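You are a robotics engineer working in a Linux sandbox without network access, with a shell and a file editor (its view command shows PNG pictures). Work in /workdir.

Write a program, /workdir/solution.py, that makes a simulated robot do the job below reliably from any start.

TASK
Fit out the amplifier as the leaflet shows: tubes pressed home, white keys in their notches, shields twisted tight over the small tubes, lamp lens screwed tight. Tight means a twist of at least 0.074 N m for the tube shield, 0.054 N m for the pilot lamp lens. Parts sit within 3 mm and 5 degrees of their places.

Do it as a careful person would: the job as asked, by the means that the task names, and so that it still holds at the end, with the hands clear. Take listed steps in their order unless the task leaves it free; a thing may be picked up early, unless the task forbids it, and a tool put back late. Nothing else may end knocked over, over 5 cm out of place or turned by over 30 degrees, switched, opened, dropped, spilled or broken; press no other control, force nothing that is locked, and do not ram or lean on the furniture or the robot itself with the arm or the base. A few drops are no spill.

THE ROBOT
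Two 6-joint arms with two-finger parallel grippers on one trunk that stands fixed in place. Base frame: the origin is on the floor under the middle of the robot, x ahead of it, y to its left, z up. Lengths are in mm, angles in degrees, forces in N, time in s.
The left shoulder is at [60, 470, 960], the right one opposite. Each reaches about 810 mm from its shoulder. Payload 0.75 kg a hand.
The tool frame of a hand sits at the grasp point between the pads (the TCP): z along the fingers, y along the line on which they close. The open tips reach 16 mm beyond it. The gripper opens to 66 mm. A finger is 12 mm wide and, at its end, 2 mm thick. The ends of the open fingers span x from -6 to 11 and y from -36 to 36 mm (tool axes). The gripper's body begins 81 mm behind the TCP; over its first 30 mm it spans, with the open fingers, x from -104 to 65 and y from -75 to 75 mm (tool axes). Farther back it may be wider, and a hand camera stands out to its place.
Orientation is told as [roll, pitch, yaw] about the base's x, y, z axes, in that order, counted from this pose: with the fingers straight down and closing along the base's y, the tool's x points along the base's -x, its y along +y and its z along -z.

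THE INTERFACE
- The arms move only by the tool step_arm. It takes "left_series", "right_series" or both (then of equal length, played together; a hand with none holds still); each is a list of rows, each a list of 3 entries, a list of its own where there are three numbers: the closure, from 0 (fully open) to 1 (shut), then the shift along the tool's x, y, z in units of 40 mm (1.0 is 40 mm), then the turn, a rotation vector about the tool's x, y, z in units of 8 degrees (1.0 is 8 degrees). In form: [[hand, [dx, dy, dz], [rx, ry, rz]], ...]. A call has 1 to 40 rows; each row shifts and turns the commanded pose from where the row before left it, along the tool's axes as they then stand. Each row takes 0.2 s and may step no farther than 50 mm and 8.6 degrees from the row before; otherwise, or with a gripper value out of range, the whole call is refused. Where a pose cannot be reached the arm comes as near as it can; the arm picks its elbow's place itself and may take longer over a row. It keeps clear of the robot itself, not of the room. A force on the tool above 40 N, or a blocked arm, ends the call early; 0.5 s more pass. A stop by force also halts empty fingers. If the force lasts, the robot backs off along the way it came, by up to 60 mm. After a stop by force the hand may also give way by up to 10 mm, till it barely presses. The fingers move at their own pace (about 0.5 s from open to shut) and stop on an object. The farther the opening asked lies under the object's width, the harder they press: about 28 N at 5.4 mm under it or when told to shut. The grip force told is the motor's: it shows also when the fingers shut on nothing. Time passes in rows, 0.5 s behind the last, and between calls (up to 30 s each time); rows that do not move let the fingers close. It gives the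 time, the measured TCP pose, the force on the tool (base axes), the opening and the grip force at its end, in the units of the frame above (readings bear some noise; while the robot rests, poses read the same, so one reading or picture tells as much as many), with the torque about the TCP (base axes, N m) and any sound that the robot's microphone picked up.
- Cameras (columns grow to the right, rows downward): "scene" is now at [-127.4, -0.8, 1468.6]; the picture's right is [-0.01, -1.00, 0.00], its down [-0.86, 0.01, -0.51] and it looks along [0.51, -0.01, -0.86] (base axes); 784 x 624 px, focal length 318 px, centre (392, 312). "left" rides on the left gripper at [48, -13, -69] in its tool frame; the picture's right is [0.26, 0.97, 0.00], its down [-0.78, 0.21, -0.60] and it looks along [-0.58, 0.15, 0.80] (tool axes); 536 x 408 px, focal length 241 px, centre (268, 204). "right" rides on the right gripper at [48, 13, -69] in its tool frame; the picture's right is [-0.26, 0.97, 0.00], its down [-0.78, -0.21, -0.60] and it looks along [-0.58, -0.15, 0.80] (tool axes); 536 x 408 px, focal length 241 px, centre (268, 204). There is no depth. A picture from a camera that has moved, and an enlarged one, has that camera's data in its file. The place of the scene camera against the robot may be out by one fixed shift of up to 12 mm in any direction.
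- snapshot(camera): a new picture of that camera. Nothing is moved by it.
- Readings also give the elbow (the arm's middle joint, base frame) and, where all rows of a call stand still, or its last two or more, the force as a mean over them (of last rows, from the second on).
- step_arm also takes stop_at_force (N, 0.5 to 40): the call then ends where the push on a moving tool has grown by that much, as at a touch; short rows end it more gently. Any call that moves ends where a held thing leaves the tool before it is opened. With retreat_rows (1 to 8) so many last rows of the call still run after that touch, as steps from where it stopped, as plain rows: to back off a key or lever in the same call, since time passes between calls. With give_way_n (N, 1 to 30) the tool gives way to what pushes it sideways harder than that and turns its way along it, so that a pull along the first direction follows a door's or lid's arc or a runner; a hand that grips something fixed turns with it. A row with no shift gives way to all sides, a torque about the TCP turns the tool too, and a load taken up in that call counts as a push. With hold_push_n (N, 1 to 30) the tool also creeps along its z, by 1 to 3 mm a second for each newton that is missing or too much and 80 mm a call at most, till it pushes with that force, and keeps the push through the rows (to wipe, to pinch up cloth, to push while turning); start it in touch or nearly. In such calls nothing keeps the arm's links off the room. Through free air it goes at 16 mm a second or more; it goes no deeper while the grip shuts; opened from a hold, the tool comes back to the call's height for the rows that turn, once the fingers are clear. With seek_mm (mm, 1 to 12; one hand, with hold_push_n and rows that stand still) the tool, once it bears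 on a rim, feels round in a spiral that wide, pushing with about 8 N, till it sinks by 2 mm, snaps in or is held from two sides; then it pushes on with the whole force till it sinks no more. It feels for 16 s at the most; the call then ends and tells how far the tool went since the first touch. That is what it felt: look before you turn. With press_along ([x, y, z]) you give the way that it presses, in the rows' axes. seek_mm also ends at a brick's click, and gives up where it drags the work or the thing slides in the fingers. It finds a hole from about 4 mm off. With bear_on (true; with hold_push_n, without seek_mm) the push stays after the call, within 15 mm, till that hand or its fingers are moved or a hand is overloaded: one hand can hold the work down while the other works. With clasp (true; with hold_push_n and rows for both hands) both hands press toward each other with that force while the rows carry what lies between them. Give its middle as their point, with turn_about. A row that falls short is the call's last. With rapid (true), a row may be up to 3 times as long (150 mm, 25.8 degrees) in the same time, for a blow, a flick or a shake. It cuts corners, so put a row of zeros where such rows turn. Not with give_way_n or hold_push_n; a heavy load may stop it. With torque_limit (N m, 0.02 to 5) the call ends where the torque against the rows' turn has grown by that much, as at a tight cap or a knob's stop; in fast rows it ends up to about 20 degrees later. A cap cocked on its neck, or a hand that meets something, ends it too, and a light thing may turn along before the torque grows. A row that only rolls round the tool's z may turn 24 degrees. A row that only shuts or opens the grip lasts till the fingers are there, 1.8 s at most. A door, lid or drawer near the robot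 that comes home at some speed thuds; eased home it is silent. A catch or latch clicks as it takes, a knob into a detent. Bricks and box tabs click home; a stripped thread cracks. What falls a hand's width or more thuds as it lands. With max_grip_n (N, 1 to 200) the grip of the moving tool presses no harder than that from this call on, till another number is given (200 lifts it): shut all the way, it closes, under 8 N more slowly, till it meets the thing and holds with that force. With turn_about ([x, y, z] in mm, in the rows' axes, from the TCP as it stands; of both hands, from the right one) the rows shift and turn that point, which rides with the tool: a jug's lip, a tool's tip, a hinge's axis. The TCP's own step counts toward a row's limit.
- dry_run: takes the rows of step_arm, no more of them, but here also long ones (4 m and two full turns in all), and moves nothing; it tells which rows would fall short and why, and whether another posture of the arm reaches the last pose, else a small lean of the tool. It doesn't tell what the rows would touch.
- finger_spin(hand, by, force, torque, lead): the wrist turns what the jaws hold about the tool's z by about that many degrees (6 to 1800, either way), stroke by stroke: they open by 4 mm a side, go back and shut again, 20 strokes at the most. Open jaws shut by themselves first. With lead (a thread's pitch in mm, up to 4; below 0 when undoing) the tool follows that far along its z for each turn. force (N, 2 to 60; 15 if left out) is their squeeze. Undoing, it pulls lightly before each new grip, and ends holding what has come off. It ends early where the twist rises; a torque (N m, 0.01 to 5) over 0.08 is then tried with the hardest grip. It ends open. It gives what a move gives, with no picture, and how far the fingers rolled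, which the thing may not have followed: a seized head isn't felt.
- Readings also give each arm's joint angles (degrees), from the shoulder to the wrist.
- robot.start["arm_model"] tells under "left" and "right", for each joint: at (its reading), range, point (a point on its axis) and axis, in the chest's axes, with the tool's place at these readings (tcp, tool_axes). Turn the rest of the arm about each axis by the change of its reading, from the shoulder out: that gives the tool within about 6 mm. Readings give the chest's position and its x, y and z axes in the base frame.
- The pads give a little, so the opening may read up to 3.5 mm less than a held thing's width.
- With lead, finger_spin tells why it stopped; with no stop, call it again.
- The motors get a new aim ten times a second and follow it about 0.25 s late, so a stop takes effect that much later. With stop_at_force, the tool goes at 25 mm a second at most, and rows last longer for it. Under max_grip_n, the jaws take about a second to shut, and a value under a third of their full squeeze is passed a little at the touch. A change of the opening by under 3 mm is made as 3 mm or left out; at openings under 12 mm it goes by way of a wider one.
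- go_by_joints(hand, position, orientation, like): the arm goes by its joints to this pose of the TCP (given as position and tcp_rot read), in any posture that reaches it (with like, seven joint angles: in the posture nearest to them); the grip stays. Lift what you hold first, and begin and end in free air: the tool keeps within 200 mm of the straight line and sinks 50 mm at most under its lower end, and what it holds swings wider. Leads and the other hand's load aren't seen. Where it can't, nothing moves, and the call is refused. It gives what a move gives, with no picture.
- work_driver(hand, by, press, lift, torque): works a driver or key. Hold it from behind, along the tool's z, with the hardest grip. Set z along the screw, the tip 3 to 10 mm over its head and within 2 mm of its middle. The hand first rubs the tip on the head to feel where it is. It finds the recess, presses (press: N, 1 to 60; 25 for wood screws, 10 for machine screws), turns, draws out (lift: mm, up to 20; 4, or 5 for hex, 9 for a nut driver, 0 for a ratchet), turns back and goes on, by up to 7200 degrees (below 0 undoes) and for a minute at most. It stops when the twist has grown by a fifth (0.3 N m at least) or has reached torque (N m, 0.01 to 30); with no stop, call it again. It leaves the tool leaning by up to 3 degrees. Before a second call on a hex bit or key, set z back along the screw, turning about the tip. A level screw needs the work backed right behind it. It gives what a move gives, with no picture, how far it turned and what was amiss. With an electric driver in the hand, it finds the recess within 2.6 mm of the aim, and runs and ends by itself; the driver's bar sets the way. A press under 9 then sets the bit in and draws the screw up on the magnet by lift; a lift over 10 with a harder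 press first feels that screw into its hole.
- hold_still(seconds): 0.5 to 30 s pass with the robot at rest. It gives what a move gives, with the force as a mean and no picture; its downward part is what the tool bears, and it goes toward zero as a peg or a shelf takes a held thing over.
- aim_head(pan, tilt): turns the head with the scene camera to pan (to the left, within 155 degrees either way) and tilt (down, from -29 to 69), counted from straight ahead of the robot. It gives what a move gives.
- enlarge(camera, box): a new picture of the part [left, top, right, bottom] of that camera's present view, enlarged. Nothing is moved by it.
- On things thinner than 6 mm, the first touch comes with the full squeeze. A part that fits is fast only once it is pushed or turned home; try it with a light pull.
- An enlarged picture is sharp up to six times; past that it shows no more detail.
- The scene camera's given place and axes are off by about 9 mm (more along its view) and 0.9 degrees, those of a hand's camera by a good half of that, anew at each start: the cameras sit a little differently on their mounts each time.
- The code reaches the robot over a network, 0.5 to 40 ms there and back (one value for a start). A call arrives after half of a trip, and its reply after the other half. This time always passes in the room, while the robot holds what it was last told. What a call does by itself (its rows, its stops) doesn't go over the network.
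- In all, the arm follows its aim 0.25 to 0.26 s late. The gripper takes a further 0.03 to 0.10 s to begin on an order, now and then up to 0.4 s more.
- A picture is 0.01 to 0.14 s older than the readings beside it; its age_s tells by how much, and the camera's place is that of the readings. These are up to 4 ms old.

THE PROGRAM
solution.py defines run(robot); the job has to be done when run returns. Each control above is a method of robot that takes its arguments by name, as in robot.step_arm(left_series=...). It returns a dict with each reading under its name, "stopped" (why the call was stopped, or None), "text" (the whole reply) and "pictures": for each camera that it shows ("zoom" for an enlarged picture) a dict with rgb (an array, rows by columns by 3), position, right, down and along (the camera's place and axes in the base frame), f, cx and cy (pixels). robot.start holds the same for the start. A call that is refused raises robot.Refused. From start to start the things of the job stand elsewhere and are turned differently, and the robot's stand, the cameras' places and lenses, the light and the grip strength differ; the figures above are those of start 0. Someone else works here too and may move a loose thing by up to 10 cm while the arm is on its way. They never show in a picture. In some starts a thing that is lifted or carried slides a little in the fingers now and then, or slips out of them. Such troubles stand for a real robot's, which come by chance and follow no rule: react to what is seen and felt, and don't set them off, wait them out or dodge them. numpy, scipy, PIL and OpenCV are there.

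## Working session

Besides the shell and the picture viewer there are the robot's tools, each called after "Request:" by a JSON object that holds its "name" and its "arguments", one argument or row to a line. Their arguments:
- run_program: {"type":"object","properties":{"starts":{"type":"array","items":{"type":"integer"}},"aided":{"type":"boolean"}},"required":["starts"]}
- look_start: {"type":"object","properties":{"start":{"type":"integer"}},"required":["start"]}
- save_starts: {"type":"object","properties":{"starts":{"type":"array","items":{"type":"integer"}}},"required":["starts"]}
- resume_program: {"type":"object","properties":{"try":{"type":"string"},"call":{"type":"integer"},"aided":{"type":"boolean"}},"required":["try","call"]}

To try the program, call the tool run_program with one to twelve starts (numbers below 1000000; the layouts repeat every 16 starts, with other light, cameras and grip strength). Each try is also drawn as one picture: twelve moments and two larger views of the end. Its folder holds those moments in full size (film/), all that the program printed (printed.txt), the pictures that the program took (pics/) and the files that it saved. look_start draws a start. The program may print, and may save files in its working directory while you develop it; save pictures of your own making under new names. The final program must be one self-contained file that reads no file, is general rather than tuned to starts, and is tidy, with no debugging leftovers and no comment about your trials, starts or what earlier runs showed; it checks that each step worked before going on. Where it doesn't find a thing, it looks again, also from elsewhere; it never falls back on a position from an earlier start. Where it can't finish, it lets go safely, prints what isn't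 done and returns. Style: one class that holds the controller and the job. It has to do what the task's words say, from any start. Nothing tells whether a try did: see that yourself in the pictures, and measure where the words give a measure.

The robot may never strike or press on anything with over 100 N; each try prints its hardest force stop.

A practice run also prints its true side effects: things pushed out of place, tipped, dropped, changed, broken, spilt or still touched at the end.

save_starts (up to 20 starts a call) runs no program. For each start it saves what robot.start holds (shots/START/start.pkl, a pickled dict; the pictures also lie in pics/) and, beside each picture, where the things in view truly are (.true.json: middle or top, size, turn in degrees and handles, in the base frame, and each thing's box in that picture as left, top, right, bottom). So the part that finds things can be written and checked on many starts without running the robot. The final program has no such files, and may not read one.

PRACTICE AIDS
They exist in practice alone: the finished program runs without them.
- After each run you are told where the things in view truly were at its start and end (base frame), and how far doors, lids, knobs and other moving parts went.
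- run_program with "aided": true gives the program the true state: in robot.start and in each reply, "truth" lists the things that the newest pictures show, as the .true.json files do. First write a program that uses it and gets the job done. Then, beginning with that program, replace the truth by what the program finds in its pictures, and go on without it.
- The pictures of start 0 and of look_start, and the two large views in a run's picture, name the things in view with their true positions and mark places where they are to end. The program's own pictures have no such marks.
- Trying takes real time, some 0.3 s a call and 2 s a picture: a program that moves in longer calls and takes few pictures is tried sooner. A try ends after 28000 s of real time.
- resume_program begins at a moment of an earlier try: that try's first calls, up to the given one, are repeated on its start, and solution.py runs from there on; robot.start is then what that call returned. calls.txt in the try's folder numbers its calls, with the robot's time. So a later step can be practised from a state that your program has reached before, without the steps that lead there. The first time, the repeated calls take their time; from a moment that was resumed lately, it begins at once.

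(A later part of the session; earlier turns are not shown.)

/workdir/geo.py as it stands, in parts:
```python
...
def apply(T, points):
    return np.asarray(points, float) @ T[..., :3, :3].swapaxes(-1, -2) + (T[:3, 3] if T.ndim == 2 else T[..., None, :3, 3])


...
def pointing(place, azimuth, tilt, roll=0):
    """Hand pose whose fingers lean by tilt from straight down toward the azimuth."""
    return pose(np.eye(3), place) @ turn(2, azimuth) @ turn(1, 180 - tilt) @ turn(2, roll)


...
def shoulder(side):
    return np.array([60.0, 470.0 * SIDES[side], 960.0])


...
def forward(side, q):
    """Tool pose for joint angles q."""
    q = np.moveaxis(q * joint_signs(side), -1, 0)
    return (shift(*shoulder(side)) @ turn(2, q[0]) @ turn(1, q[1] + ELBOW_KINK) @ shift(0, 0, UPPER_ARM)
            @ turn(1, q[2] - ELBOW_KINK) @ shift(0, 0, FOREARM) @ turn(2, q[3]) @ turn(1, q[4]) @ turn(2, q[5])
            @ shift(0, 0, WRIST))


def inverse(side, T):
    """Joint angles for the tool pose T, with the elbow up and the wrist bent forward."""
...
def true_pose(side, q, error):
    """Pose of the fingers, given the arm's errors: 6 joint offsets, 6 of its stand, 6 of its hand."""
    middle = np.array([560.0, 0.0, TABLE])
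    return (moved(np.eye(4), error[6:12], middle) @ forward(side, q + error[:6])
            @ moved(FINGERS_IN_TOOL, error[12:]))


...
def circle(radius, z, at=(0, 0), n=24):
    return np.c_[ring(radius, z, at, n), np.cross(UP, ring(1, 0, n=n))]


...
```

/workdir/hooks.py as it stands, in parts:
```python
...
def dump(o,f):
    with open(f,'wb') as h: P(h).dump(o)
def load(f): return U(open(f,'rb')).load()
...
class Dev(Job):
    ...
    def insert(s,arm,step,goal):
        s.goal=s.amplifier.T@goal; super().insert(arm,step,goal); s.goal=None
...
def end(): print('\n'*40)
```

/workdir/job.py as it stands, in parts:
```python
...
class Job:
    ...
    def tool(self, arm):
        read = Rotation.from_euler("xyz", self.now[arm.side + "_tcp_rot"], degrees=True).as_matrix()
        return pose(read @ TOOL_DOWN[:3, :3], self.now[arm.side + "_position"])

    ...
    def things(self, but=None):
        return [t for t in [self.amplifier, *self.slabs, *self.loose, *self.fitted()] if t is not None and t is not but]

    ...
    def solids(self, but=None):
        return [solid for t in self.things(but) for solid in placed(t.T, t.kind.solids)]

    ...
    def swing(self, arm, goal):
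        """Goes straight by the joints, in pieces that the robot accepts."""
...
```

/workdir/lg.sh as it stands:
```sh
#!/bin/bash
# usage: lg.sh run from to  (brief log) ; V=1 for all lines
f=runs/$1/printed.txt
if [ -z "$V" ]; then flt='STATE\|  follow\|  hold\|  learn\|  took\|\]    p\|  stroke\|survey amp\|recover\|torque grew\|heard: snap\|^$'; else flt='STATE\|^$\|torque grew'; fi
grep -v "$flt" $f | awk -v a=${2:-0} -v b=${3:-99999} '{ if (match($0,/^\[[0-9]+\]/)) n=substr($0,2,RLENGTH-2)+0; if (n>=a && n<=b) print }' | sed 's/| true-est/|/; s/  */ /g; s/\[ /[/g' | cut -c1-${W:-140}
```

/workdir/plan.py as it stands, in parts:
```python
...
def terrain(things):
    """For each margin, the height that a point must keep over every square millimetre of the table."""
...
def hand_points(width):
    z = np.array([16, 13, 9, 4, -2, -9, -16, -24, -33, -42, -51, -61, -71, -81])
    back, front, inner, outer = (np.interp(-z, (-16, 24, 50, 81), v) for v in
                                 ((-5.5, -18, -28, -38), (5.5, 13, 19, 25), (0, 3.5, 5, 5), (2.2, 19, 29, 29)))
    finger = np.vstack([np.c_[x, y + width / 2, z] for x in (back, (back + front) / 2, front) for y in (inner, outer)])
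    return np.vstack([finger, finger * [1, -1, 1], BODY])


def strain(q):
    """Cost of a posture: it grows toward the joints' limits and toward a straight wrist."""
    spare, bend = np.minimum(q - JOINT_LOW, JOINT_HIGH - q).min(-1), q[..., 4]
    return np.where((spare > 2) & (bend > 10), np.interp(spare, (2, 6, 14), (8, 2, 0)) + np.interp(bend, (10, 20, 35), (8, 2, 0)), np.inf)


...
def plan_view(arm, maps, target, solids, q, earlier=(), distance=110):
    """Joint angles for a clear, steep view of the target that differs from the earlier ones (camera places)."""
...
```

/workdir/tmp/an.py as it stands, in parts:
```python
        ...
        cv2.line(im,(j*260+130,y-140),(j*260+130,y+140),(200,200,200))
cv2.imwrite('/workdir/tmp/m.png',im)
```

View /workdir/start0/pics/000_scene.png

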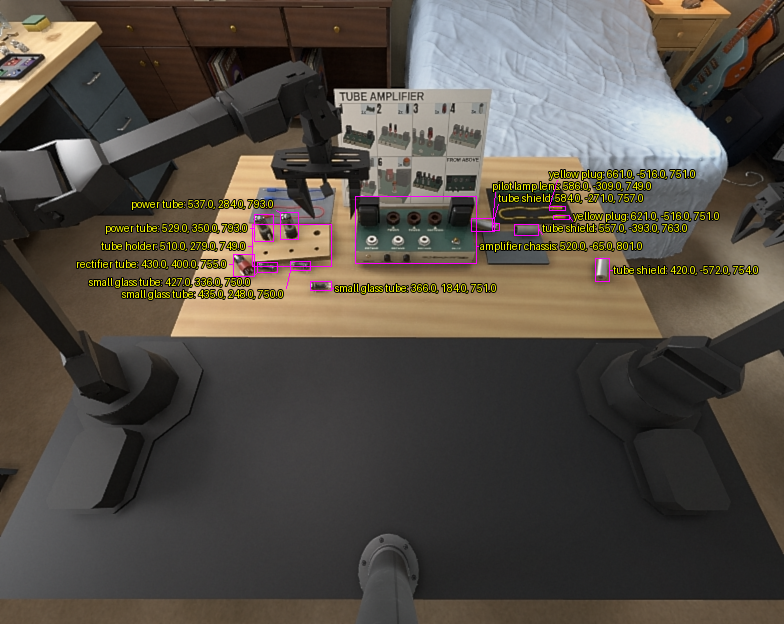

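```bash
cd /workdir; ./lg.sh 036_start18 0 99999 | head -130; ls runs/036_start18 | grep -v '^o0\|^o1\|state_\|hold_\|inspect_'; du -sh runs
```

```text
[88] inspect [534. 210. 787.] rectifier m0.47 130 [533.9 209.7 786. ] tilt0 key -156 True | [-2.8 -0.8 1. ] tilt 0/0 key0
[97] inspect [533. 279. 793.] power tube m0.49 159 [534.4 280. 792.3] tilt0 key 124 True | [-1.8 0.9 0.7] tilt 0/0 key0
[106] inspect [533. 349. 793.] power tube m0.52 163 [535.3 350.2 792.1] tilt0 key -134 True | [-2.3 -2.3 0.9] tilt 0/0 key-7
[117] inspect [624. 271. 764.] small tube m0.23 22 [609.6 296. 752.5] tilt4 REJECT 
[126] inspect [474. 280. 779.] small tube m0.48 101 [474.6 280.7 777.9] tilt0 | [-1. -0.4 1.1] tilt 0/0
[139] inspect [627. 246. 761.] small tube m0.23 25 [605.1 272. 770.5] tilt0 REJECT 
[153] inspect [464. 163. 751.] small tube m0.31 60 [464.5 162.7 749.7] tilt90 | [-0.7 -0.3 0.3] tilt 90/90
[162] inspect [437. 405. 752.] small tube m0.41 101 [449.8 408.7 749. ] tilt90 | [-1.3 -0.2 1. ] tilt 90/90
[162] take power tube left cost 0/2 beta30 camv slack14 -> seat
[190] take power tube left cost 1/3 beta50 camv slack14 -> seat
[223] take rectifier left cost 2/10 beta60 camv slack14 -> seat
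[257] take small tube left cost 0/0 beta10 camv slack14 -> seat
[284] take small tube left cost 11/11 beta50 camv slack9 -> seat
[316] drag small tube left cost 23 [-43.5 -11.6 0. ] from [464.5 162.7 749.7]
[339] inspect [420. 151. 750.] small tube m0.16 5 [444.2 163.8 744.9] tilt90 REJECT 
[360] inspect [458. 157. 751.] small tube m0.26 43 [459.4 159.9 750.1] tilt88 REJECT 
[372] inspect [598. -456. 754.] small tube m0.26 43 [604.3 -445.9 750.3] tilt90 REJECT 
[381] inspect [597. -424. 751.] small tube m0.27 45 [605.5 -436.6 745.9] tilt91 REJECT 
[390] inspect [594. -384. 753.] small tube m0.26 42 [604.2 -413.8 744.7] tilt89 REJECT 
[409] inspect [460. 162. 753.] small tube m0.33 69 [459.9 160.4 750.3] tilt90 | [-0.1 -0.1 0.7] tilt 90/90
[409] drag small tube left cost 12 [-29. -7.8 0. ] from [459.9 160.4 750.3]
[430] inspect [431. 152. 750.] small tube m0.31 59 [448.9 150.4 749.8] tilt88 | [-0.2 0. 1.2] tilt 90/88
[430] take small tube left cost 10/10 beta70 camv slack9 -> seat
[489] inspect [543. -329. 763.] shield m0.57 128 [543.6 -329.5 764. ] tilt91 | [-0. -0.6 -2. ] tilt 91/91
[498] inspect [470. -283. 763.] shield m0.64 152 [470.9 -283.8 764.5] tilt90 | [-0.1 0.1 -1.5] tilt 90/90
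[504] REFUSED go_by_joints it found no way there; nothing moved
[507] REFUSED go_by_joints it found no way there; nothing moved
[510] REFUSED go_by_joints it found no way there; nothing moved
Trouble: no free way for the arm
[537] inspect [353. -199. 754.] shield m0.55 110 [353. -198.5 753. ] tilt86 | [-0.5 -1.4 1. ] tilt 90/86
[549] inspect [485. -223. 749.] lens m0.52 99 [485.5 -222.9 749.8] tilt0 | [-0.2 0.1 -0.8] tilt 0/0
[549] take shield right cost 2/6 beta70 cam^ slack14 -> seat
[602] height tube shield 1 -0.0 m0.52/164 | [0. -0. 0.9] tilt 0/0
[611] tighten tube shield 1 left 120 tilt10
[649] turned 478 False
Trouble: the tube shield 1 does not get tight
[669] height tube shield 1 -0.1 m0.52/164 | [0. 0.2 0. ] tilt 0/0
Trouble: the fingers met something on their way down
[699] height tube shield 1 -0.9 m0.55/164 | [0.1 0.3 0.8] tilt 0/1
[709] tighten tube shield 1 left 120 tilt20
[727] turned 600 True
[729] take shield right cost 2/3 beta70 camv slack14 -> seat
[783] height tube shield 2 0.3 m0.60/163 | [-0.2 0.4 0.6] tilt 0/0
[791] tighten tube shield 2 left 120 tilt30
[837] turned 421 False
Trouble: the tube shield 2 does not get tight
[853] height tube shield 2 0.0 m0.60/163 | [-0.2 0.2 -0.1] tilt 0/0
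[863] tighten tube shield 2 left 120 tilt30
[897] turned 693 True
[899] take shield right cost 4/6 beta90 camv slack14 -> seat
[942] height tube shield 3 0.9 m0.58/164 | [-0.4 0.1 -0. ] tilt 0/0
[952] tighten tube shield 3 right 120 tilt30
[995] turned 297 True
[997] take lens right cost 2/3 beta10 camv slack14 -> seat
[1020] stop: step_arm stopped in row 2 (right hand): it sank and bears again, or is held from two sides; the commanded pose is now t
[1020] seek 16 [0.4 2.1 1.6 0.9 -1.1 -0.1]
[1026] height pilot lamp lens 3.4 m0.53/135 | [-0.1 0.1 -0.1] tilt 0/0
[1034] tighten pilot lamp lens right 120 tilt10
[1077] turned 719 False
Trouble: the fingers missed the pilot lamp lens
[1096] height pilot lamp lens 1.1 m0.48/135 | [-0.2 0.2 0.1] tilt 0/0
[1104] tighten pilot lamp lens right 120 tilt20
[1126] turned 1055 True
[1136] height left power tube 1.2 m0.37/232 | [-2.1 -0.2 -0.5] tilt 0/0 key1
[1144] height right power tube 0.9 m0.43/237 | [-2.3 -0.3 -0.2] tilt 0/0 key4
[1148] height rectifier tube 0.9 m0.46/204 | [-2.5 -0. -0.2] tilt 0/0 key-1
[1158] height tube shield 1 -0.9 m0.52/162 | [-0. 0.2 0.8] tilt 0/0
[1162] height tube shield 2 -0.4 m0.60/163 | [-0.2 0.1 0.3] tilt 0/0
[1172] height tube shield 3 0.5 m0.47/163 | [-0.1 -0. -0.6] tilt 0/0
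[1176] height pilot lamp lens 0.4 m0.51/135 | [-0. 0. -0.2] tilt 0/1
The amplifier is fitted out.
[1179] END t 1719.6 cpu 194.03782336
calls.txt
film
film.png
moves.pkl
pics
printed.txt
solution.py
4.3G	runs
```

```bash
cd /workdir; ./lg.sh 036_start17 0 760 | grep -v REJECT | head -90
```

```text
[85] inspect [423. 122. 757.] rectifier m0.38 119 [425.3 123.4 755.7] tilt94 | [-0.4 0.3 -0.7] tilt 92/94
[99] inspect [507. 314. 793.] power tube m0.40 112 [510.3 315.2 792. ] tilt0 key -140 True | [-2. -1.2 1. ] tilt 0/0 key0
[107] inspect [388. 271. 757.] power tube m0.37 126 [390.3 273.2 755.8] tilt92 | [-2.9 -0.6 -1.8] tilt 92/92
[115] inspect [450. 245. 779.] small tube m0.46 95 [450.5 244.6 778.8] tilt0 | [-1. 0.2 0.2] tilt 0/0
[166] inspect [433. 359. 767.] small tube m0.32 68 [450.4 368.7 750.3] tilt90 | [-1.3 0.1 -0.3] tilt 90/90
[246] inspect [467. 378. 768.] small tube m0.55 48 [454.1 368.7 742.8] tilt85 | [-4.9 0.1 7.2] tilt 90/85
[246] take power tube left cost 2/4 beta50 camv slack14 -> seat
[282] take power tube left cost 8/20 beta50 camv slack9 -> stand
[323] inspect [313. -1. 783.] power tube m0.50 161 [311.3 -5.4 784.8] tilt0 key 48 True | [2. 2.7 -0.8] tilt 0/0 key-0
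[323] take power tube left cost 0/12 beta10 camv slack14 -> stand
[357] inspect [313. 2. 784.] power tube m0.43 133 [311.7 1.7 783.9] tilt0 key 179 True | [-2.4 -1.3 0.1] tilt 0/0 key1
[357] take power tube right cost 0/0 beta30 camv slack14 -> seat
[388] drag rectifier left cost 11 [-80. 0. 0.] from [425.3 123.4 755.7]
[413] REFUSED go_by_joints it found no way there; nothing moved
[416] REFUSED go_by_joints it found no way there; nothing moved
[419] REFUSED go_by_joints it found no way there; nothing moved
Trouble: no free way for the arm
[444] inspect [346. 123. 756.] rectifier m0.38 127 [346.8 124.2 755.7] tilt93 | [0.1 0.3 -0.7] tilt 92/93
[444] take rectifier left cost 3/16 beta70 camv slack14 -> stand
[597] inspect [601. 232. 779.] rectifier m0.34 72 [607.9 221.7 766.5] tilt31 key 65 True | [-363.6 -194.6 -12.5] tilt 92/31 key112
[597] take rectifier left cost 0/13 beta40 camv slack14 -> stand
Trouble: the rectifier is no longer where it was
```

```bash
cd /workdir; sed -n 505,514p runs/036_start18/calls.txt | cut -c1-420; for s in 17 18 20 25; do echo $s; grep Trouble runs/036_start$s/printed.txt | sort | uniq -c | sort -rn | head -12; done
```

```text
505 611.2 s go_by_joints
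506 612.5 s go_by_joints
507 613.5 s go_by_joints
508 614.3 s go_by_joints
509 615.2 s step_arm
510 617.1 s step_arm
511 618.7 s go_by_joints
512 620.2 s go_by_joints
513 621.7 s go_by_joints
514 622.8 s hold_still
17
     42 Trouble: there is no way to grasp the small tube
     26 Trouble: there is no way to grasp the power tube
     20 Trouble: the fingers met something on their way down
     11 Trouble: no free way for the arm
     10 Trouble: the pilot lamp lens does not get tight
      8 Trouble: a place is out of the cameras' reach
      2 Trouble: the rectifier is no longer where it was
      1 Trouble: the right power tube is not on its seat
      1 Trouble: the rectifier tube is not on its seat
      1 Trouble: the power tube is no longer where it was
      1 Trouble: the left power tube is not on its seat
18
      1 Trouble: the tube shield 2 does not get tight
      1 Trouble: the tube shield 1 does not get tight
      1 Trouble: the fingers missed the pilot lamp lens
      1 Trouble: the fingers met something on their way down
      1 Trouble: no free way for the arm
20
     84 Trouble: there is no way to grasp the small tube
     22 Trouble: the pilot lamp lens does not get tight
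      4 Trouble: the fingers met something on their way down
      2 Trouble: the fingers missed the pilot lamp lens
25
    207 Trouble: no free way for the arm
     37 Trouble: the pilot lamp lens does not get tight
      3 Trouble: the fingers met something on their way down
      1 Trouble: the right power tube is not on its seat
```

```bash
cd /workdir; ls runs/036_start18 | grep state_ | sort -t_ -k2 -n | tr '\n' ' '; echo; ls runs/036_start17 | grep state_ | sort -t_ -k2 -n | head -30 | tr '\n' ' '; echo; ./lg.sh 036_start25 0 900 | grep -v REJECT | head -60; cat > tmp/a.py <<'E'
from hooks import *
for run,st,ins,tgt in (('036_start18',None,498,(353,-199,754)),):
    import glob
    s=load(sorted(glob.glob(f'runs/{run}/state_5*.pkl'))[0])
    j=Dev.__new__(Dev); vars(j).update(s)
    for arm in j.arms:
        maps=terrain(j.things()); eyes=[]
        q=np.array([0,0,90,0,60,0.])
        for k in range(3):
            q=plan_view(arm,maps,np.array(tgt,float),j.solids(),q,eyes,110); print(arm.side,q, true_pose(arm.side,q,arm.error)[:3,2]*10); eyes.append((true_pose(arm.side,q,arm.error)@arm.mount)[:3,3])
E
PYTHONPATH=. python tmp/a.py
```

```text
state_0.pkl state_67.pkl state_190.pkl state_223.pkl state_257.pkl state_284.pkl state_316.pkl state_328.pkl state_420.pkl state_468.pkl state_513.pkl state_522.pkl state_590.pkl state_651.pkl state_662.pkl state_683.pkl state_692.pkl state_729.pkl state_771.pkl state_839.pkl state_848.pkl state_899.pkl state_935.pkl state_997.pkl state_1022.pkl state_1079.pkl state_1089.pkl state_1128.pkl state_1136.pkl state_1144.pkl state_1148.pkl state_1158.pkl state_1162.pkl state_1172.pkl state_1176.pkl 
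state_0.pkl state_64.pkl state_282.pkl state_309.pkl state_348.pkl state_388.pkl state_407.pkl state_421.pkl state_430.pkl state_469.pkl state_608.pkl state_616.pkl state_883.pkl state_893.pkl state_926.pkl state_931.pkl state_939.pkl state_1139.pkl state_1162.pkl state_1171.pkl state_1316.pkl state_1324.pkl state_1490.pkl state_1499.pkl state_1695.pkl state_1704.pkl state_1834.pkl state_1842.pkl state_1960.pkl state_1968.pkl 
[88] inspect [516. 300. 793.] power tube m0.36 93 [517.3 299.8 791.6] tilt0 key 128 True | [-1.8 1.6 1.4] tilt 0/0 key-2
[100] inspect [519. 230. 787.] rectifier m0.48 133 [519.8 230. 786.3] tilt0 key -154 True | [-2. -0.5 0.7] tilt 0/0 key0
[109] inspect [513. 369. 793.] power tube m0.51 167 [515. 369.6 793.1] tilt0 key -7 True | [-1.8 -1.1 -0.1] tilt 0/0 key-132
[121] inspect [456. 298. 779.] small tube m0.45 89 [457.4 297.9 778.9] tilt0 | [-0.9 0.2 0.1] tilt 0/0
[130] inspect [407. 401. 751.] small tube m0.33 66 [408.1 401.6 749.8] tilt89 | [-0.6 -0. 0.2] tilt 90/89
[153] inspect [368. 279. 767.] small tube m0.40 94 [377.9 276.6 748.8] tilt92 | [0.4 1.2 1.2] tilt 90/92
[153] take power tube left cost 1/2 beta30 camv slack14 -> seat
[183] take power tube left cost 3/7 beta40 camv slack14 -> seat
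[240] seek 18 [1.4 -2.4 3.1 -2.1 -2.1 0.5]
[249] stop: step_arm stopped in row 2 (left hand): the force on the tool passed its limit at 40 N (the readings are from after the 
[262] height right power tube None m0.15/228 | [-0.5 58.8 5.3] tilt 0/1 key1
Trouble: the right power tube is not on its seat
[471] inspect [495. 195. 785.] power tube m0.50 74 [518.5 230. 781.9] tilt0 key -47 False | [-19.8 -204.4 29.1] tilt 92/0 key-4
[471] take power tube left cost 3/15 beta30 camv slack14 -> stand
[527] REFUSED go_by_joints it found no way there; nothing moved
[530] REFUSED go_by_joints it found no way there; nothing moved
[533] REFUSED go_by_joints it found no way there; nothing moved
Trouble: no free way for the arm
[580] REFUSED go_by_joints it found no way there; nothing moved
[583] REFUSED go_by_joints it found no way there; nothing moved
[586] REFUSED go_by_joints it found no way there; nothing moved
Trouble: no free way for the arm
[627] REFUSED go_by_joints it found no way there; nothing moved
[630] REFUSED go_by_joints it found no way there; nothing moved
[633] REFUSED go_by_joints it found no way there; nothing moved
Trouble: no free way for the arm
[674] REFUSED go_by_joints it found no way there; nothing moved
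[677] REFUSED go_by_joints it found no way there; nothing moved
[680] REFUSED go_by_joints it found no way there; nothing moved
Trouble: no free way for the arm
[727] REFUSED go_by_joints it found no way there; nothing moved
[730] REFUSED go_by_joints it found no way there; nothing moved
[733] REFUSED go_by_joints it found no way there; nothing moved
Trouble: no free way for the arm
[774] REFUSED go_by_joints it found no way there; nothing moved
[777] REFUSED go_by_joints it found no way there; nothing moved
[780] REFUSED go_by_joints it found no way there; nothing moved
Trouble: no free way for the arm
[827] REFUSED go_by_joints it found no way there; nothing moved
[830] REFUSED go_by_joints it found no way there; nothing moved
[833] REFUSED go_by_joints it found no way there; nothing moved
Trouble: no free way for the arm
[880] REFUSED go_by_joints it found no way there; nothing moved
[883] REFUSED go_by_joints it found no way there; nothing moved
[886] REFUSED go_by_joints it found no way there; nothing moved
Trouble: no free way for the armTraceback (most recent call last):
  File "/workdir/tmp/a.py", line 1, in <module>
    from hooks import *
  File "/workdir/hooks.py", line 4, in <module>
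    import job, geo, parts, plan
  File "/workdir/job.py", line 1, in <module>
    from plan import *
  File "/workdir/plan.py", line 1, in <module>
    from parts import *
  File "/workdir/parts.py", line 1, in <module>
    from geo import *
  File "/workdir/geo.py", line 4, in <module>
    import cv2
ModuleNotFoundError: No module named 'cv2'
```

```bash
cd /workdir; cat > py <<'E'
#!/bin/bash
PYTHONPATH=/workdir:$PYTHONPATH exec python "$@"
E
chmod +x py; ./py tmp/a.py; cat > tmp/a.py <<'E'
from hooks import *
import glob,re
run='036_start25'
fs=sorted(glob.glob(f'runs/{run}/state_*.pkl'),key=lambda f:int(re.findall(r'(\d+).pkl',f)[0]))
f=[f for f in fs if int(re.findall(r'(\d+).pkl',f)[0])>533][0]
s=load(f); j=Dev.__new__(Dev); vars(j).update(s); print(f,j.hints,j.blanks[-3:])
for a in j.arms: print(a.side,a.parked,inverse(a.side,a.aim), a.aim[:3,3])
E
./py tmp/a.py; V=1 ./lg.sh 036_start25 471 590
```

```text
left [  79.4   54.3   58.3  -48.4   45.9 -100. ] [ 6.1 -3.5 -7.1]
left [ 56.2  47.9  70.   48.8  31.3 -67.2] [ 0.  -7.1 -7.1]
left [ 83.1  54.9  69.6 -80.2  44.5 112.5] [ 7.5 -4.3 -5. ]
right [ 40.4   9.8 120.6   8.5  36.2 -22.9] [ 1.3  2.2 -9.7]
right [ 69.   46.   75.8 -34.   90.8 -37.6] [ 3.5 -6.1 -7.1]
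right [  36.1   27.9   91.    11.4   71.5 -130.5] [-2.5  0.7 -9.7]
runs/036_start25/state_536.pkl [] [array([454.4, 136.4, 784.6]), array([498. , 194.8, 793.4]), array([465.6, 290.3, 758.7])]
left True [-46.2  -2.9  99.6   0.   81.9 -46.2] [ 300.6  720.6 1028.1]
right False [ 90.1  29.   82.3 -65.6  70.6 121.1] [230.6  41.5 987.9]
[471] inspect [495. 195. 785.] power tube m0.50 74 [518.5 230. 781.9] tilt0 key -47 False | [-19.8 -204.4 29.1] tilt 92/0 key-4
[471] take power tube left cost 3/15 beta30 camv slack14 -> stand
[481] follow m0.52/85 [-0.3 -0.1 -0.6] | [-19.5 -204.3 29.7] tilt 92/0 key-4
[483] follow m0.44/105 [1.7 0.8 0.4] | [-21.1 -205.1 29.3] tilt 92/0 key-4
[492] took F[0.9 -1.3 0. ] M[-0.07, 0.03, 0.02] w30.2 g32.9 [0.7 1.2 -1.7 0.2 -0.5 -0.2]
[497] hold 9 11 11 [-0.2 1. -0.5 1.1 0.9 0. ] | [174.4 24.2 -50.4] tilt 92/1 key128
[527] REFUSED go_by_joints it found no way there; nothing moved
[530] REFUSED go_by_joints it found no way there; nothing moved
[533] REFUSED go_by_joints it found no way there; nothing moved
Trouble: no free way for the arm
[534] recover
[546] survey amp [511.2 -26.5] -0.6 [array([487., 299.]), array([487., -317.])]
[551] survey amp [511.2 -26.5] -0.6 [array([487., 299.]), array([487., -317.])]
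[580] REFUSED go_by_joints it found no way there; nothing moved
[583] REFUSED go_by_joints it found no way there; nothing moved
[586] REFUSED go_by_joints it found no way there; nothing moved
Trouble: no free way for the arm
[587] recover
```

```bash
cd /workdir; cat > solution.py <<'E'
import sys; sys.path.insert(0,'/workdir')
from hooks import *
def dry(j,A,T):
    H=j.tool(A); s=gap(H,T); R=H[:3,:3]
    try: r=j.robot.dry_run(**{A.side+'_series':[[0,(s[:3]@R/40).tolist(),(s[3:]@R/8).tolist()]]})
    except j.robot.Refused as e: return 'REF '+str(e)
    return r['text']
def run(robot):
    j=Dev(robot); L,R=j.arms
    j.swing(L,inverse('left',pointing([300,720,1020],0,0)))
    for q in ([60,10,90,0,60,0],[69,36,75.8,-34,80,-37.6],[69,46,75.8,-34,90.8,-37.6]):
        try: j.swing(R,np.array(q,float)); print(q,'ok')
        except robot.Refused as e: print(q,e)
    print(dry(j,R,forward('right',np.array([69,46,75.8,-34,90.8,-37.6]))))
    print(dry(j,R,forward('right',np.array([90,29,82.3,-65.6,70.6,121]))))
    print(dry(j,R,forward('right',np.array([100,46,82.3,-65.6,70.6,21]))))
    end()
E
cat > tmp/a.py <<'E'
from hooks import *
s=load('runs/036_start25/state_536.pkl'); j=Dev.__new__(Dev); vars(j).update(s)
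arm=j.arms[1]; maps=terrain(j.things()); q=inverse('right',arm.aim)
for tgt in ([321,0,778.],):
  eyes=[]
  q=np.array([46,-2.9,99.6,0,82,46])
  for k in range(4):
    q=plan_view(arm,maps,np.array(tgt,float),j.solids(),q,eyes,110); print(arm.side,q, true_pose(arm.side,q,arm.error)[:3,2]*10); eyes.append((true_pose(arm.side,q,arm.error)@arm.mount)[:3,3])
E
./py tmp/a.py
```

```text
right [63.9 29.6 82.8 -7.3 50.8 22.1] [ 1.8  1.8 -9.7]
right [ 53.6  46.5  52.3  13.3  80.6 -98.1] [-2.2  1.3 -9.7]
right [ 68.8  53.4  39.2 -15.3  90.5 114. ] [ 1.8 -1.8 -9.7]
right [ 90.2  44.7  86.2 -68.1  67.9 127.5] [ 8.7  0.  -5. ]
```

Request:
{"name": "run_program", "arguments": {
  "starts": [25],
  "aided": true
}}

```text
start 25: the program ran to its end; ended at 8 s after 9 calls; force stops 0; side effects: none; picture: runs/037_start25/film.png
truly, at the start (base frame, mm): amplifier chassis middle [520.0, -15.0, 801.0], turned -90.0 degrees; power tube middle [524.0, 380.0, 793.0], turned -48.0 degrees; power tube middle [527.0, 313.0, 793.0], turned -143.0 degrees; rectifier tube middle [530.0, 241.0, 787.0], turned -63.0 degrees; small glass tube middle [390.0, 288.0, 750.0], turned -23.0 degrees; small glass tube middle [468.0, 309.0, 779.0], turned -88.0 degrees; small glass tube middle [418.0, 412.0, 750.0], turned 79.0 degrees; tube shield middle [591.0, -253.0, 753.0], turned -15.0 degrees; tube shield middle [478.0, -283.0, 763.0], turned 79.0 degrees; tube shield middle [443.0, -355.0, 762.0], turned -57.0 degrees; pilot lamp lens middle [487.0, -374.0, 758.0], turned 33.0 degrees; tube holder middle [500.0, 310.0, 749.0], turned -88.0 degrees; shield board middle [505.0, -305.0, 744.0], turned -90.0 degrees
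truly, at the end (base frame, mm): amplifier chassis middle [520.0, -15.0, 801.0], turned -90.0 degrees; power tube middle [524.0, 380.0, 793.0], turned -48.0 degrees; power tube middle [527.0, 313.0, 793.0], turned -143.0 degrees; rectifier tube middle [530.0, 241.0, 787.0], turned -63.0 degrees; small glass tube middle [390.0, 288.0, 750.0], turned -23.0 degrees; small glass tube middle [468.0, 309.0, 779.0], turned -88.0 degrees; small glass tube middle [418.0, 412.0, 750.0], turned 79.0 degrees; tube shield middle [591.0, -253.0, 753.0], turned -15.0 degrees; tube shield middle [478.0, -283.0, 763.0], turned 79.0 degrees; shield board middle [505.0, -305.0, 744.0], turned -90.0 degrees; yellow patch lead middle [641.0, -360.0, 748.0]
[60, 10, 90, 0, 60, 0] ok
[69, 36, 75.8, -34, 80, -37.6] ok
[69, 46, 75.8, -34, 90.8, -37.6] ok
every row is in reach
every row is in reach
right hand would fall short: row 1 (row 1: the arm would meet the robot's body; short by 151.0 mm and 38.0 degrees; no clear posture reaches the last pose from here)
```

```bash
cd /workdir; cat > solution.py <<'E'
import sys; sys.path.insert(0,'/workdir')
from hooks import *
def dry(j,A,T):
    H=j.tool(A); s=gap(H,T); R=H[:3,:3]
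    try: r=j.robot.dry_run(**{A.side+'_series':[[0,(s[:3]@R/40).tolist(),(s[3:]@R/8).tolist()]]})
    except j.robot.Refused as e: return 'REF '+str(e)
    return r['text']
def run(robot):
    j=Dev(robot); L,R=j.arms
    j.swing(L,inverse('left',pointing([300,720,1020],0,0)))
    j.swing(R,inverse('right',pointing([400,-200,1000],0,30)))
    g=np.random.default_rng(int(abs(robot.start['left_position'][1]))); out=[]; t0=time.time()
    while len(out)<500 and time.time()-t0<400:
        T=pointing([g.uniform(170,480),g.uniform(-620,200),g.uniform(750,930)],g.uniform(-130,130),g.uniform(20,100),g.choice([0,180,g.uniform(0,360)]))
        q=inverse('right',T)
        if not np.isfinite(strain(q)) or apply(T,hand_points(40))[:,2].min()<742 or np.linalg.norm(gap(T,forward('right',q)))>1: continue
        out.append((T,dry(j,R,T)))
    pickle.dump(out,open('dry.pkl','wb')); print(len(out),time.time()-t0)
    end()
E
```

```text
(no output)
```

Request:
{"name": "run_program", "arguments": {
  "starts": [25,18],
  "aided": true
}}

```text
start 25: the program ran to its end; ended at 9 s after 503 calls; force stops 0; side effects: none; picture: runs/038_start25/film.png
truly, at the start (base frame, mm): amplifier chassis middle [520.0, -15.0, 801.0], turned -90.0 degrees; power tube middle [524.0, 380.0, 793.0], turned -48.0 degrees; power tube middle [527.0, 313.0, 793.0], turned -143.0 degrees; rectifier tube middle [530.0, 241.0, 787.0], turned -63.0 degrees; small glass tube middle [390.0, 288.0, 750.0], turned -23.0 degrees; small glass tube middle [468.0, 309.0, 779.0], turned -88.0 degrees; small glass tube middle [418.0, 412.0, 750.0], turned 79.0 degrees; tube shield middle [591.0, -253.0, 753.0], turned -15.0 degrees; tube shield middle [478.0, -283.0, 763.0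], turned 79.0 degrees; tube shield middle [443.0, -355.0, 762.0], turned -57.0 degrees; pilot lamp lens middle [487.0, -374.0, 758.0], turned 33.0 degrees; tube holder middle [500.0, 310.0, 749.0], turned -88.0 degrees; shield board middle [505.0, -305.0, 744.0], turned -90.0 degrees
truly, at the end (base frame, mm): amplifier chassis middle [520.0, -15.0, 801.0], turned -90.0 degrees; power tube middle [524.0, 380.0, 793.0], turned -48.0 degrees; power tube middle [527.0, 313.0, 793.0], turned -143.0 degrees; rectifier tube middle [530.0, 241.0, 787.0], turned -63.0 degrees; small glass tube middle [390.0, 288.0, 750.0], turned -23.0 degrees; small glass tube middle [468.0, 309.0, 779.0], turned -88.0 degrees; small glass tube middle [418.0, 412.0, 750.0], turned 79.0 degrees; tube shield middle [591.0, -253.0, 753.0], turned -15.0 degrees; tube shield middle [478.0, -283.0, 763.0], turned 79.0 degrees; tube shield middle [443.0, -355.0, 762.0], turned -57.0 degrees; pilot lamp lens middle [487.0, -374.0, 758.0], turned 33.0 degrees; shield board middle [505.0, -305.0, 744.0], turned -90.0 degrees; yellow patch lead middle [641.0, -360.0, 748.0]; black cable mat middle [680.0, -385.0, 742.0], turned -90.0 degrees; yellow plug middle [621.0, -466.0, 751.0], turned 0.0 degrees; green patch lead middle [719.0, -360.0, 748.0]
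500 38.65310502052307

start 18: the program ran to its end; ended at 11 s after 503 calls; force stops 0; side effects: none; picture: runs/038_start18/film.png
truly, at the start (base frame, mm): amplifier chassis middle [520.0, -15.0, 801.0], turned -90.0 degrees; power tube middle [532.0, 363.0, 793.0], turned -50.0 degrees; power tube middle [532.0, 296.0, 793.0], turned -145.0 degrees; rectifier tube middle [531.0, 224.0, 787.0], turned -65.0 degrees; small glass tube middle [447.0, 423.0, 750.0], turned 104.0 degrees; small glass tube middle [473.0, 295.0, 779.0], turned -90.0 degrees; small glass tube middle [464.0, 177.0, 750.0], turned -96.0 degrees; tube shield middle [547.0, -315.0, 762.0], turned -108.0 degrees; tube shield middle [474.0, -269.0, 763.0], turned -141.0 degrees; tube shield middle [355.0, -186.0, 754.0], turned 141.0 degrees; pilot lamp lens middle [488.0, -208.0, 749.0], turned -52.0 degrees; tube holder middle [505.0, 295.0, 749.0], turned -90.0 degrees; shield board middle [505.0, -305.0, 744.0], turned -90.0 degrees; red patch lead middle [642.0, 330.0, 748.0]; red plug middle [621.0, 436.0, 751.0], turned 0.0 degrees; grey cable mat middle [680.0, 355.0, 742.0], turned -90.0 degrees
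truly, at the end (base frame, mm): amplifier chassis middle [520.0, -15.0, 801.0], turned -90.0 degrees; power tube middle [532.0, 363.0, 793.0], turned -50.0 degrees; power tube middle [532.0, 296.0, 793.0], turned -145.0 degrees; rectifier tube middle [531.0, 224.0, 787.0], turned -65.0 degrees; small glass tube middle [447.0, 423.0, 750.0], turned 104.0 degrees; small glass tube middle [473.0, 295.0, 779.0], turned -90.0 degrees; small glass tube middle [464.0, 177.0, 750.0], turned -96.0 degrees; tube shield middle [547.0, -315.0, 762.0], turned -108.0 degrees; tube shield middle [474.0, -269.0, 763.0], turned -141.0 degrees; tube shield middle [355.0, -186.0, 754.0], turned 141.0 degrees; pilot lamp lens middle [488.0, -208.0, 749.0], turned -52.0 degrees; shield board middle [505.0, -305.0, 744.0], turned -90.0 degrees; yellow patch lead middle [641.0, -360.0, 748.0]; black cable mat middle [680.0, -385.0, 742.0], turned -90.0 degrees; yellow plug middle [621.0, -466.0, 751.0], turned 0.0 degrees; green patch lead middle [719.0, -360.0, 748.0]
500 39.77734136581421
```

```bash
cd /workdir; cat > tmp/a.py <<'E'
from hooks import *
import collections
D=sum([pickle.load(open(f'runs/038_start{s}/dry.pkl','rb')) for s in (25,18)],[])
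c=collections.Counter(re.sub(r'[-\d.]+','#',t)[:230] for _,t in D)
for k,v in c.most_common(): print(v,k)
T=np.array([d[0] for d in D]); q=inverse('right',T)
bad=np.array(['no clear posture' in t or 'no posture' in t for _,t in D]); body=np.array(["robot's body" in t for _,t in D]); ok=np.array(['every row' in t for _,t in D])
W=T[:,:3,3]-WRIST*T[:,:3,2]
im=np.full((900,1500,3),255,np.uint8)
for k,Pn in enumerate((W,T[:,:3,3]-110*T[:,:3,2])):
  for p,b,o,bo in zip(Pn,bad,ok,body):
    col=(0,0,255) if b and bo else (255,0,255) if b else (0,160,0) if o else (255,128,0)
    cv2.circle(im,(int(250-p[1]*.7),int(420-p[0]*.7)+450*k),3,col,-1)
    cv2.circle(im,(int(900+p[0]*.9),int(420-(p[2]-740)*.9)+450*k),3,col,-1)
for k in (0,1):
  for y in range(-700,301,100): cv2.putText(im,str(y),(int(250-y*.7),440+450*k),0,.35,(0,0,0))
  for x in range(0,600,100): cv2.putText(im,str(x),(0,int(420-x*.7)+450*k),0,.35,(0,0,0)); cv2.putText(im,str(x),(int(900+x*.9),440+450*k),0,.35,(0,0,0))
  for z in range(740,1200,100): cv2.putText(im,str(z),(820,int(420-(z-740)*.9)+450*k),0,.35,(0,0,0))
cv2.imwrite('tmp/m.png',im)
E
./py tmp/a.py
```

```text
731 every row is in reach
85 right hand would fall short: row # (row #: joint # at its end (# is at the shoulder); short by # mm and # degrees; another posture of the arm reaches the last pose)
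62 right hand would fall short: row # (row #: the arm would meet the robot's body; short by # mm and # degrees; no clear posture reaches the last pose from here; it does with the tool turned by [#, #, #] degrees about the base axes)
56 right hand would fall short: row # (row #: the arm would meet the robot's body; short by # mm and # degrees; no clear posture reaches the last pose from here)
36 right hand would fall short: row # (row #: the arm can't take that pose from this posture; short by # mm and # degrees; another posture of the arm reaches the last pose)
17 right hand would fall short: row # (row #: joint # at its end (# is at the shoulder); short by # mm and # degrees; no clear posture reaches the last pose from here; it does with the tool turned by [#, #, #] degrees about the base 
7 right hand would fall short: row # (row #: joint # at its end (# is at the shoulder); short by # mm and # degrees; no clear posture reaches the last pose from here)
3 right hand would fall short: row # (row #: the arm can't take that pose from this posture; short by # mm and # degrees; no clear posture reaches the last pose from here)
1 right hand would fall short: row # (row #: the arm can't take that pose from this posture; short by # mm and # degrees; no clear posture reaches the last pose from here; it does with the tool turned by [#, #, #] degrees about the 
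1 right hand would fall short: row # (row #: the arm would meet the robot's body; short by # mm and # degrees; another posture of the arm reaches the last pose)
1 right hand would fall short: row # (row #: joint #, # at its end (# is at the shoulder); short by # mm and # degrees; no clear posture reaches the last pose from here; it does with the tool turned by [#, #, #] degrees about the ba
```

View /workdir/tmp/m.png

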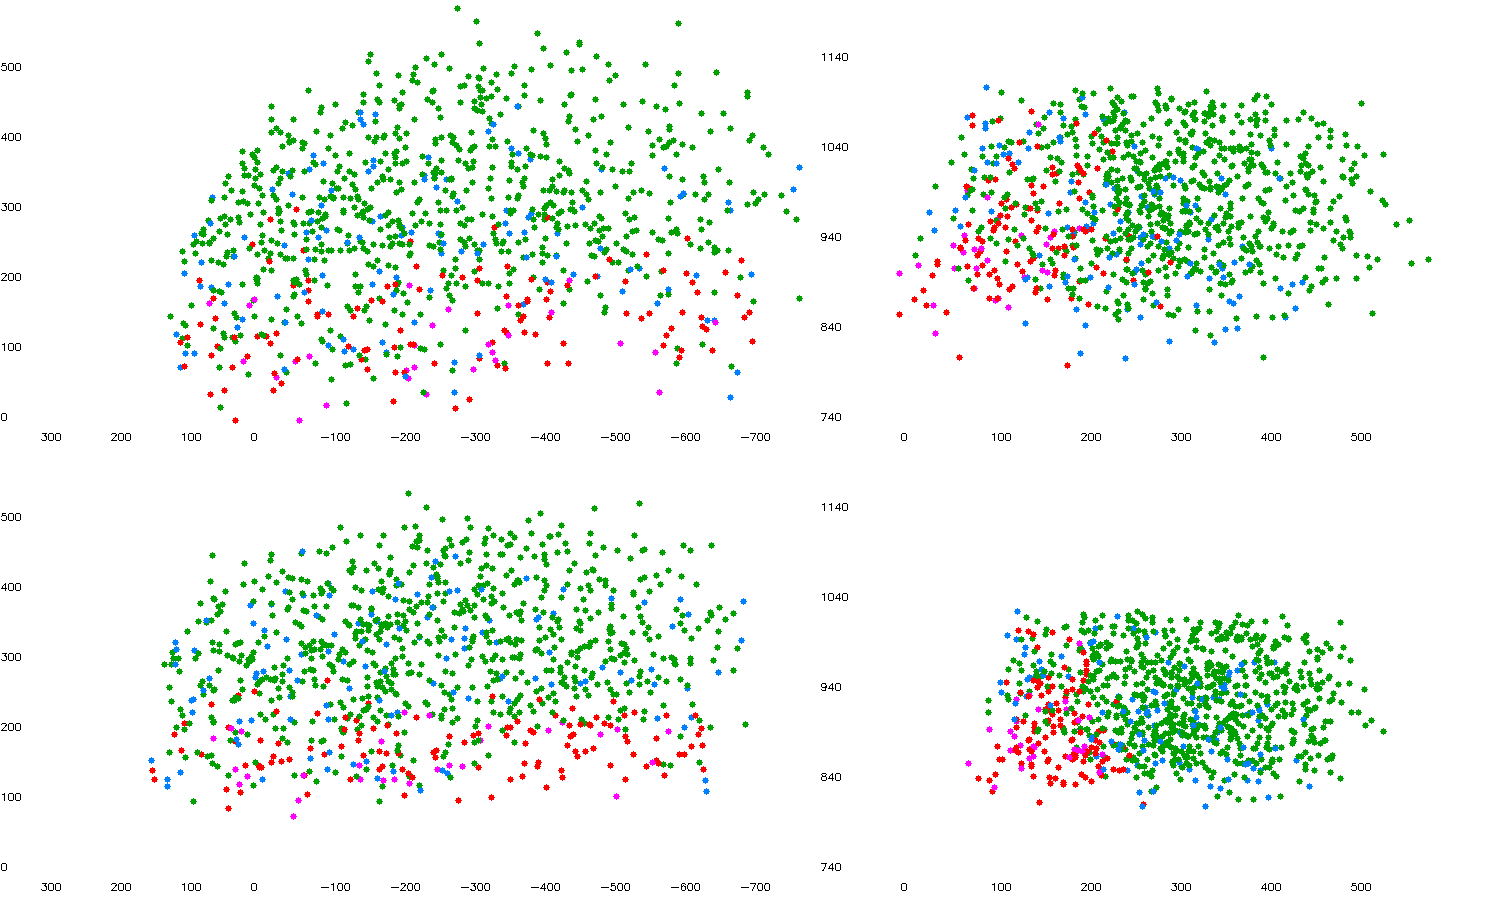

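```bash
cd /workdir; cat > tmp/a.py <<'E'
from hooks import *
D=sum([pickle.load(open(f'runs/038_start{s}/dry.pkl','rb')) for s in (25,18)],[])
T=np.array([d[0] for d in D]); q=inverse('right',T)
bad=np.array(['no clear posture' in t for _,t in D]); ok=np.array(['every row' in t for _,t in D])
Pn=apply(T,hand_points(66))
far=np.hypot(*(Pn[...,:2]-shoulder('right')[:2]).transpose(2,0,1)).min(1)
sel=far>200
res=[]
for X in range(150,320,10):
  for Z in range(700,860,10):
    d=np.hypot(np.maximum(Pn[...,0]-X,0),np.maximum(Pn[...,2]-Z,0)).min(1)
    for c in (1,20,40,60,80):
        res.append((((d<c)&ok&sel).sum()+((d>=c)&bad&sel).sum(),X,Z,c))
print(sorted(res)[:8],(bad&sel).sum(),(bad&~sel).sum(),(ok&~sel).sum())
_,X,Z,c=sorted(res)[0]
d=np.hypot(np.maximum(Pn[...,0]-X,0),np.maximum(Pn[...,2]-Z,0)).min(1)
for i in np.where(bad&(d>=c))[0][:60]: print(T[i,:3,3].round(),T[i,:3,2]*10,T[i,:3,0]*10,q[i].round(),round(d[i]),round(far[i]))
E
./py tmp/a.py
```

```text
[(np.int64(9), 150, 800, 20), (np.int64(9), 160, 820, 1), (np.int64(9), 160, 830, 1), (np.int64(10), 150, 770, 40), (np.int64(10), 150, 820, 1), (np.int64(10), 150, 830, 1), (np.int64(10), 160, 790, 20), (np.int64(11), 150, 790, 20)] 55 92 190
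[ 220. -560.  877.] [ 1.1 -6.7 -7.3] [-1.2  7.2 -6.8] [ 18. -18. 161. -53.  58. 136.] 71 64
[ 234. -584.  825.] [ 2.8  5.6 -7.8] [-3.5 -6.9 -6.3] [ -63.   10.  141.   36.   59. -154.] 42 135
[216. -95. 801.] [-1.9  6.7 -7.2] [ 1.3 -7.1 -7. ] [  51.   23.  130.   93.   35. -135.] 24 251
[ 170. -451.  890.] [-3.3  5.8 -7.4] [-3.7  6.4  6.7] [-29. -10. 150.  21.  79.  20.] 74 69
[ 195. -172.  849.] [ 6.   3.2 -7.3] [-5.6  8.2 -1. ] [  86.    5.  145.  -84.   36. -146.] 25 171
[ 196. -437.  917.] [ 5.8  0.9 -8.1] [-3.1 -9.  -3.2] [ 37. -75. 168. -20.  56. -22.] 89 10
[ 187. -423.  843.] [ 3.1 -2.9 -9.1] [-6.7  6.1 -4.2] [ 58. -23. 165. -34.  48. 126.] 30 41
[ 212. -613.  815.] [ 3.3  1.6 -9.3] [8.4 4.  3.7] [-64.  -2. 153.  39.  36.  57.] 33 115
[ 182. -417.  843.] [-0.9 -4.6 -8.8] [-1.6 -8.7  4.7] [ 46.  -6. 151. -17.  60. -21.] 26 89
[ 238. -497.  889.] [ 6.6  4.7 -5.9] [4.8 3.4 8.1] [-69. -16. 165.  59.  66.  33.] 54 49
[ 198. -510.  908.] [ 2.6 -4.1 -8.7] [ 4.7 -7.4  4.8] [ 26. -46. 162. -32.  65. -83.] 93 31
[ 292. -499.  832.] [ 4.7  1.9 -8.6] [8.  3.2 5.1] [-26. -10. 161.  72.  23.  67.] 60 82
[ 203. -435.  865.] [ 6.3 -4.1 -6.6] [-5.5  3.6 -7.5] [ 82. -14. 168. -50.  63. 153.] 63 28
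[ 208. -567.  817.] [ 3.9  4.3 -8.1] [-5.5 -6.  -5.8] [ -69.    4.  154.   43.   50. -153.] 24 94
[ 228. -539.  874.] [ 6.5  3.9 -6.6] [3.9 5.7 7.2] [-75. -11. 161.  55.  62.  16.] 51 66
[ 195. -364.  914.] [ 4.3  4.2 -8. ] [5.7 5.6 6. ] [ 24. -61. 167.  19.  40. 148.] 101 2
[194. 188. 827.] [ 5.9  4.7 -6.5] [-5.1 -4.1 -7.6] [ 88.  58.  54. -54.  46.  81.] 24 503
[ 218. -469.  929.] [ 6.9 -2.2 -6.9] [-6.6  2.1 -7.2] [ 65. -62. 169. -48.  74.  98.] 131 4
[ 263. -428.  821.] [ 6.  -2.1 -7.7] [ 7.3 -2.5  6.4] [ 45.  -5. 169. -96.  35. -25.] 27 64
[ 218. -534.  877.] [ 2.4 -6.9 -6.8] [-7.7  2.9 -5.6] [ 34. -17. 164. -53.  62. 104.] 77 67
[ 268. -540.  917.] [ 5.2 -8.5  0.7] [ 5.7  2.9 -7.7] [  44.   27.  162.  -77.   92. -132.] 44 44
[ 205. -445.  874.] [ 0.1 -7.1 -7. ] [ 0.1 -7.   7.1] [ 49.  -2. 147. -29.  74. -23.] 62 86
[ 173. -495.  885.] [ 5.  -6.5 -5.7] [ 3.5 -4.5  8.2] [ 83. -18. 170. -37.  77. -20.] 47 6
[ 299. -466.  873.] [ 9.5  3.2 -0.1] [ -0.1  -0.  -10. ] [-50.  50. 169. 107. 103. 142.] 29 27
[ 183. -531.  852.] [ 3.2  3.2 -8.9] [-6.3 -6.4 -4.5] [ -64.  -21.  162.   32.   54. -132.] 37 50
[ 212. -225.  830.] [ 1.  -8.2 -5.7] [-2.9  5.2 -8. ] [ 72.  37. 101. -20.  95. 150.] 26 252
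[ 321. -368.  862.] [ 9.8  1.2 -1.3] [ 1.5 -9.6  2.2] [  50.   39.  168. -136.  102.   95.] 24 37
[ 203. -113.  839.] [ 1.7  3.8 -9.1] [-3.7 -8.3 -4.2] [ 69.   9. 130.  -5.  16.   7.] 31 241
[ 180. -563.  874.] [ 3.4  7.7 -5.4] [2.2 4.9 8.4] [-78.  10. 142.  30.  81.  16.] 28 108
[ 180. -452.  868.] [-2.5  3.1 -9.2] [ 5.8 -7.1 -4. ] [ -14.  -18.  153.   15.   65. -152.] 51 68
[ 179. -517.  907.] [-0.9  5.8 -8.1] [ 1.2 -8.  -5.8] [ -50.  -14.  145.   18.   81. -156.] 91 80
[ 176. -507.  912.] [ 2.1  7.  -6.8] [0.4 6.9 7.2] [-68. -14. 151.  28.  84.  17.] 93 59
[ 176. -442.  839.] [-2.2 -3.7 -9. ] [ 4.6  7.7 -4.3] [ 33.  -8. 153. -13.  59. 163.] 22 53
[ 173. -381.  852.] [ 1.   7.9 -6.1] [0.8 6.  7.9] [-36.  -4. 169.  53.  61.  15.] 21 21
[ 188. -427.  888.] [-1.4 -4.9 -8.6] [ 2.4  8.2 -5.1] [ 42. -12. 146. -16.  74. 157.] 71 81
[ 272. -516.  915.] [6.7 7.4 0.9] [ 6.7 -6.4  3.7] [-68.  28. 149.  64.  96.  71.] 24 58
[ 256. -422.  897.] [ 5.1  0.4 -8.6] [8.6 0.7 5.1] [  23.  -42.  163.  -18.   30. -149.] 124 21
[ 208. -563.  834.] [ 2.7  7.5 -6. ] [-2.  -5.7 -8. ] [ -69.   17.  140.   33.   71. -164.] 25 121
[ 223. -571.  833.] [ 6.3  0.4 -7.7] [-2.9 -9.2 -2.8] [-71. -11. 169.  78.  39. 151.] 24 63
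[ 205. -401.  891.] [-0.4  9.5 -3. ] [-0.1  3.   9.5] [-38.  12. 154.  47.  82.  11.] 27 68
[ 186. -474.  864.] [ 3.  -5.5 -7.8] [ 3.7 -6.9  6.3] [ 58. -21. 165. -38.  63. -35.] 48 30
[ 220. -501.  869.] [ 3.4  3.5 -8.7] [-6.1 -6.3 -4.9] [ -47.  -25.  161.   38.   53. -118.] 71 57
[ 199. -380.  907.] [ 2.7  9.  -3.4] [-9.4  1.8 -2.8] [-47.  -4. 168.  56.  79. -93.] 55 49
[ 236. -427.  898.] [1.4 9.8 1.5] [-0.2 -1.5  9.9] [-46.  36. 146.  52.  97.  -2.] 34 89
[ 215. -558.  894.] [ 0.7 -7.8 -6.2] [-0.6  6.2 -7.9] [ 26. -13. 159. -52.  69. 146.] 85 67
```

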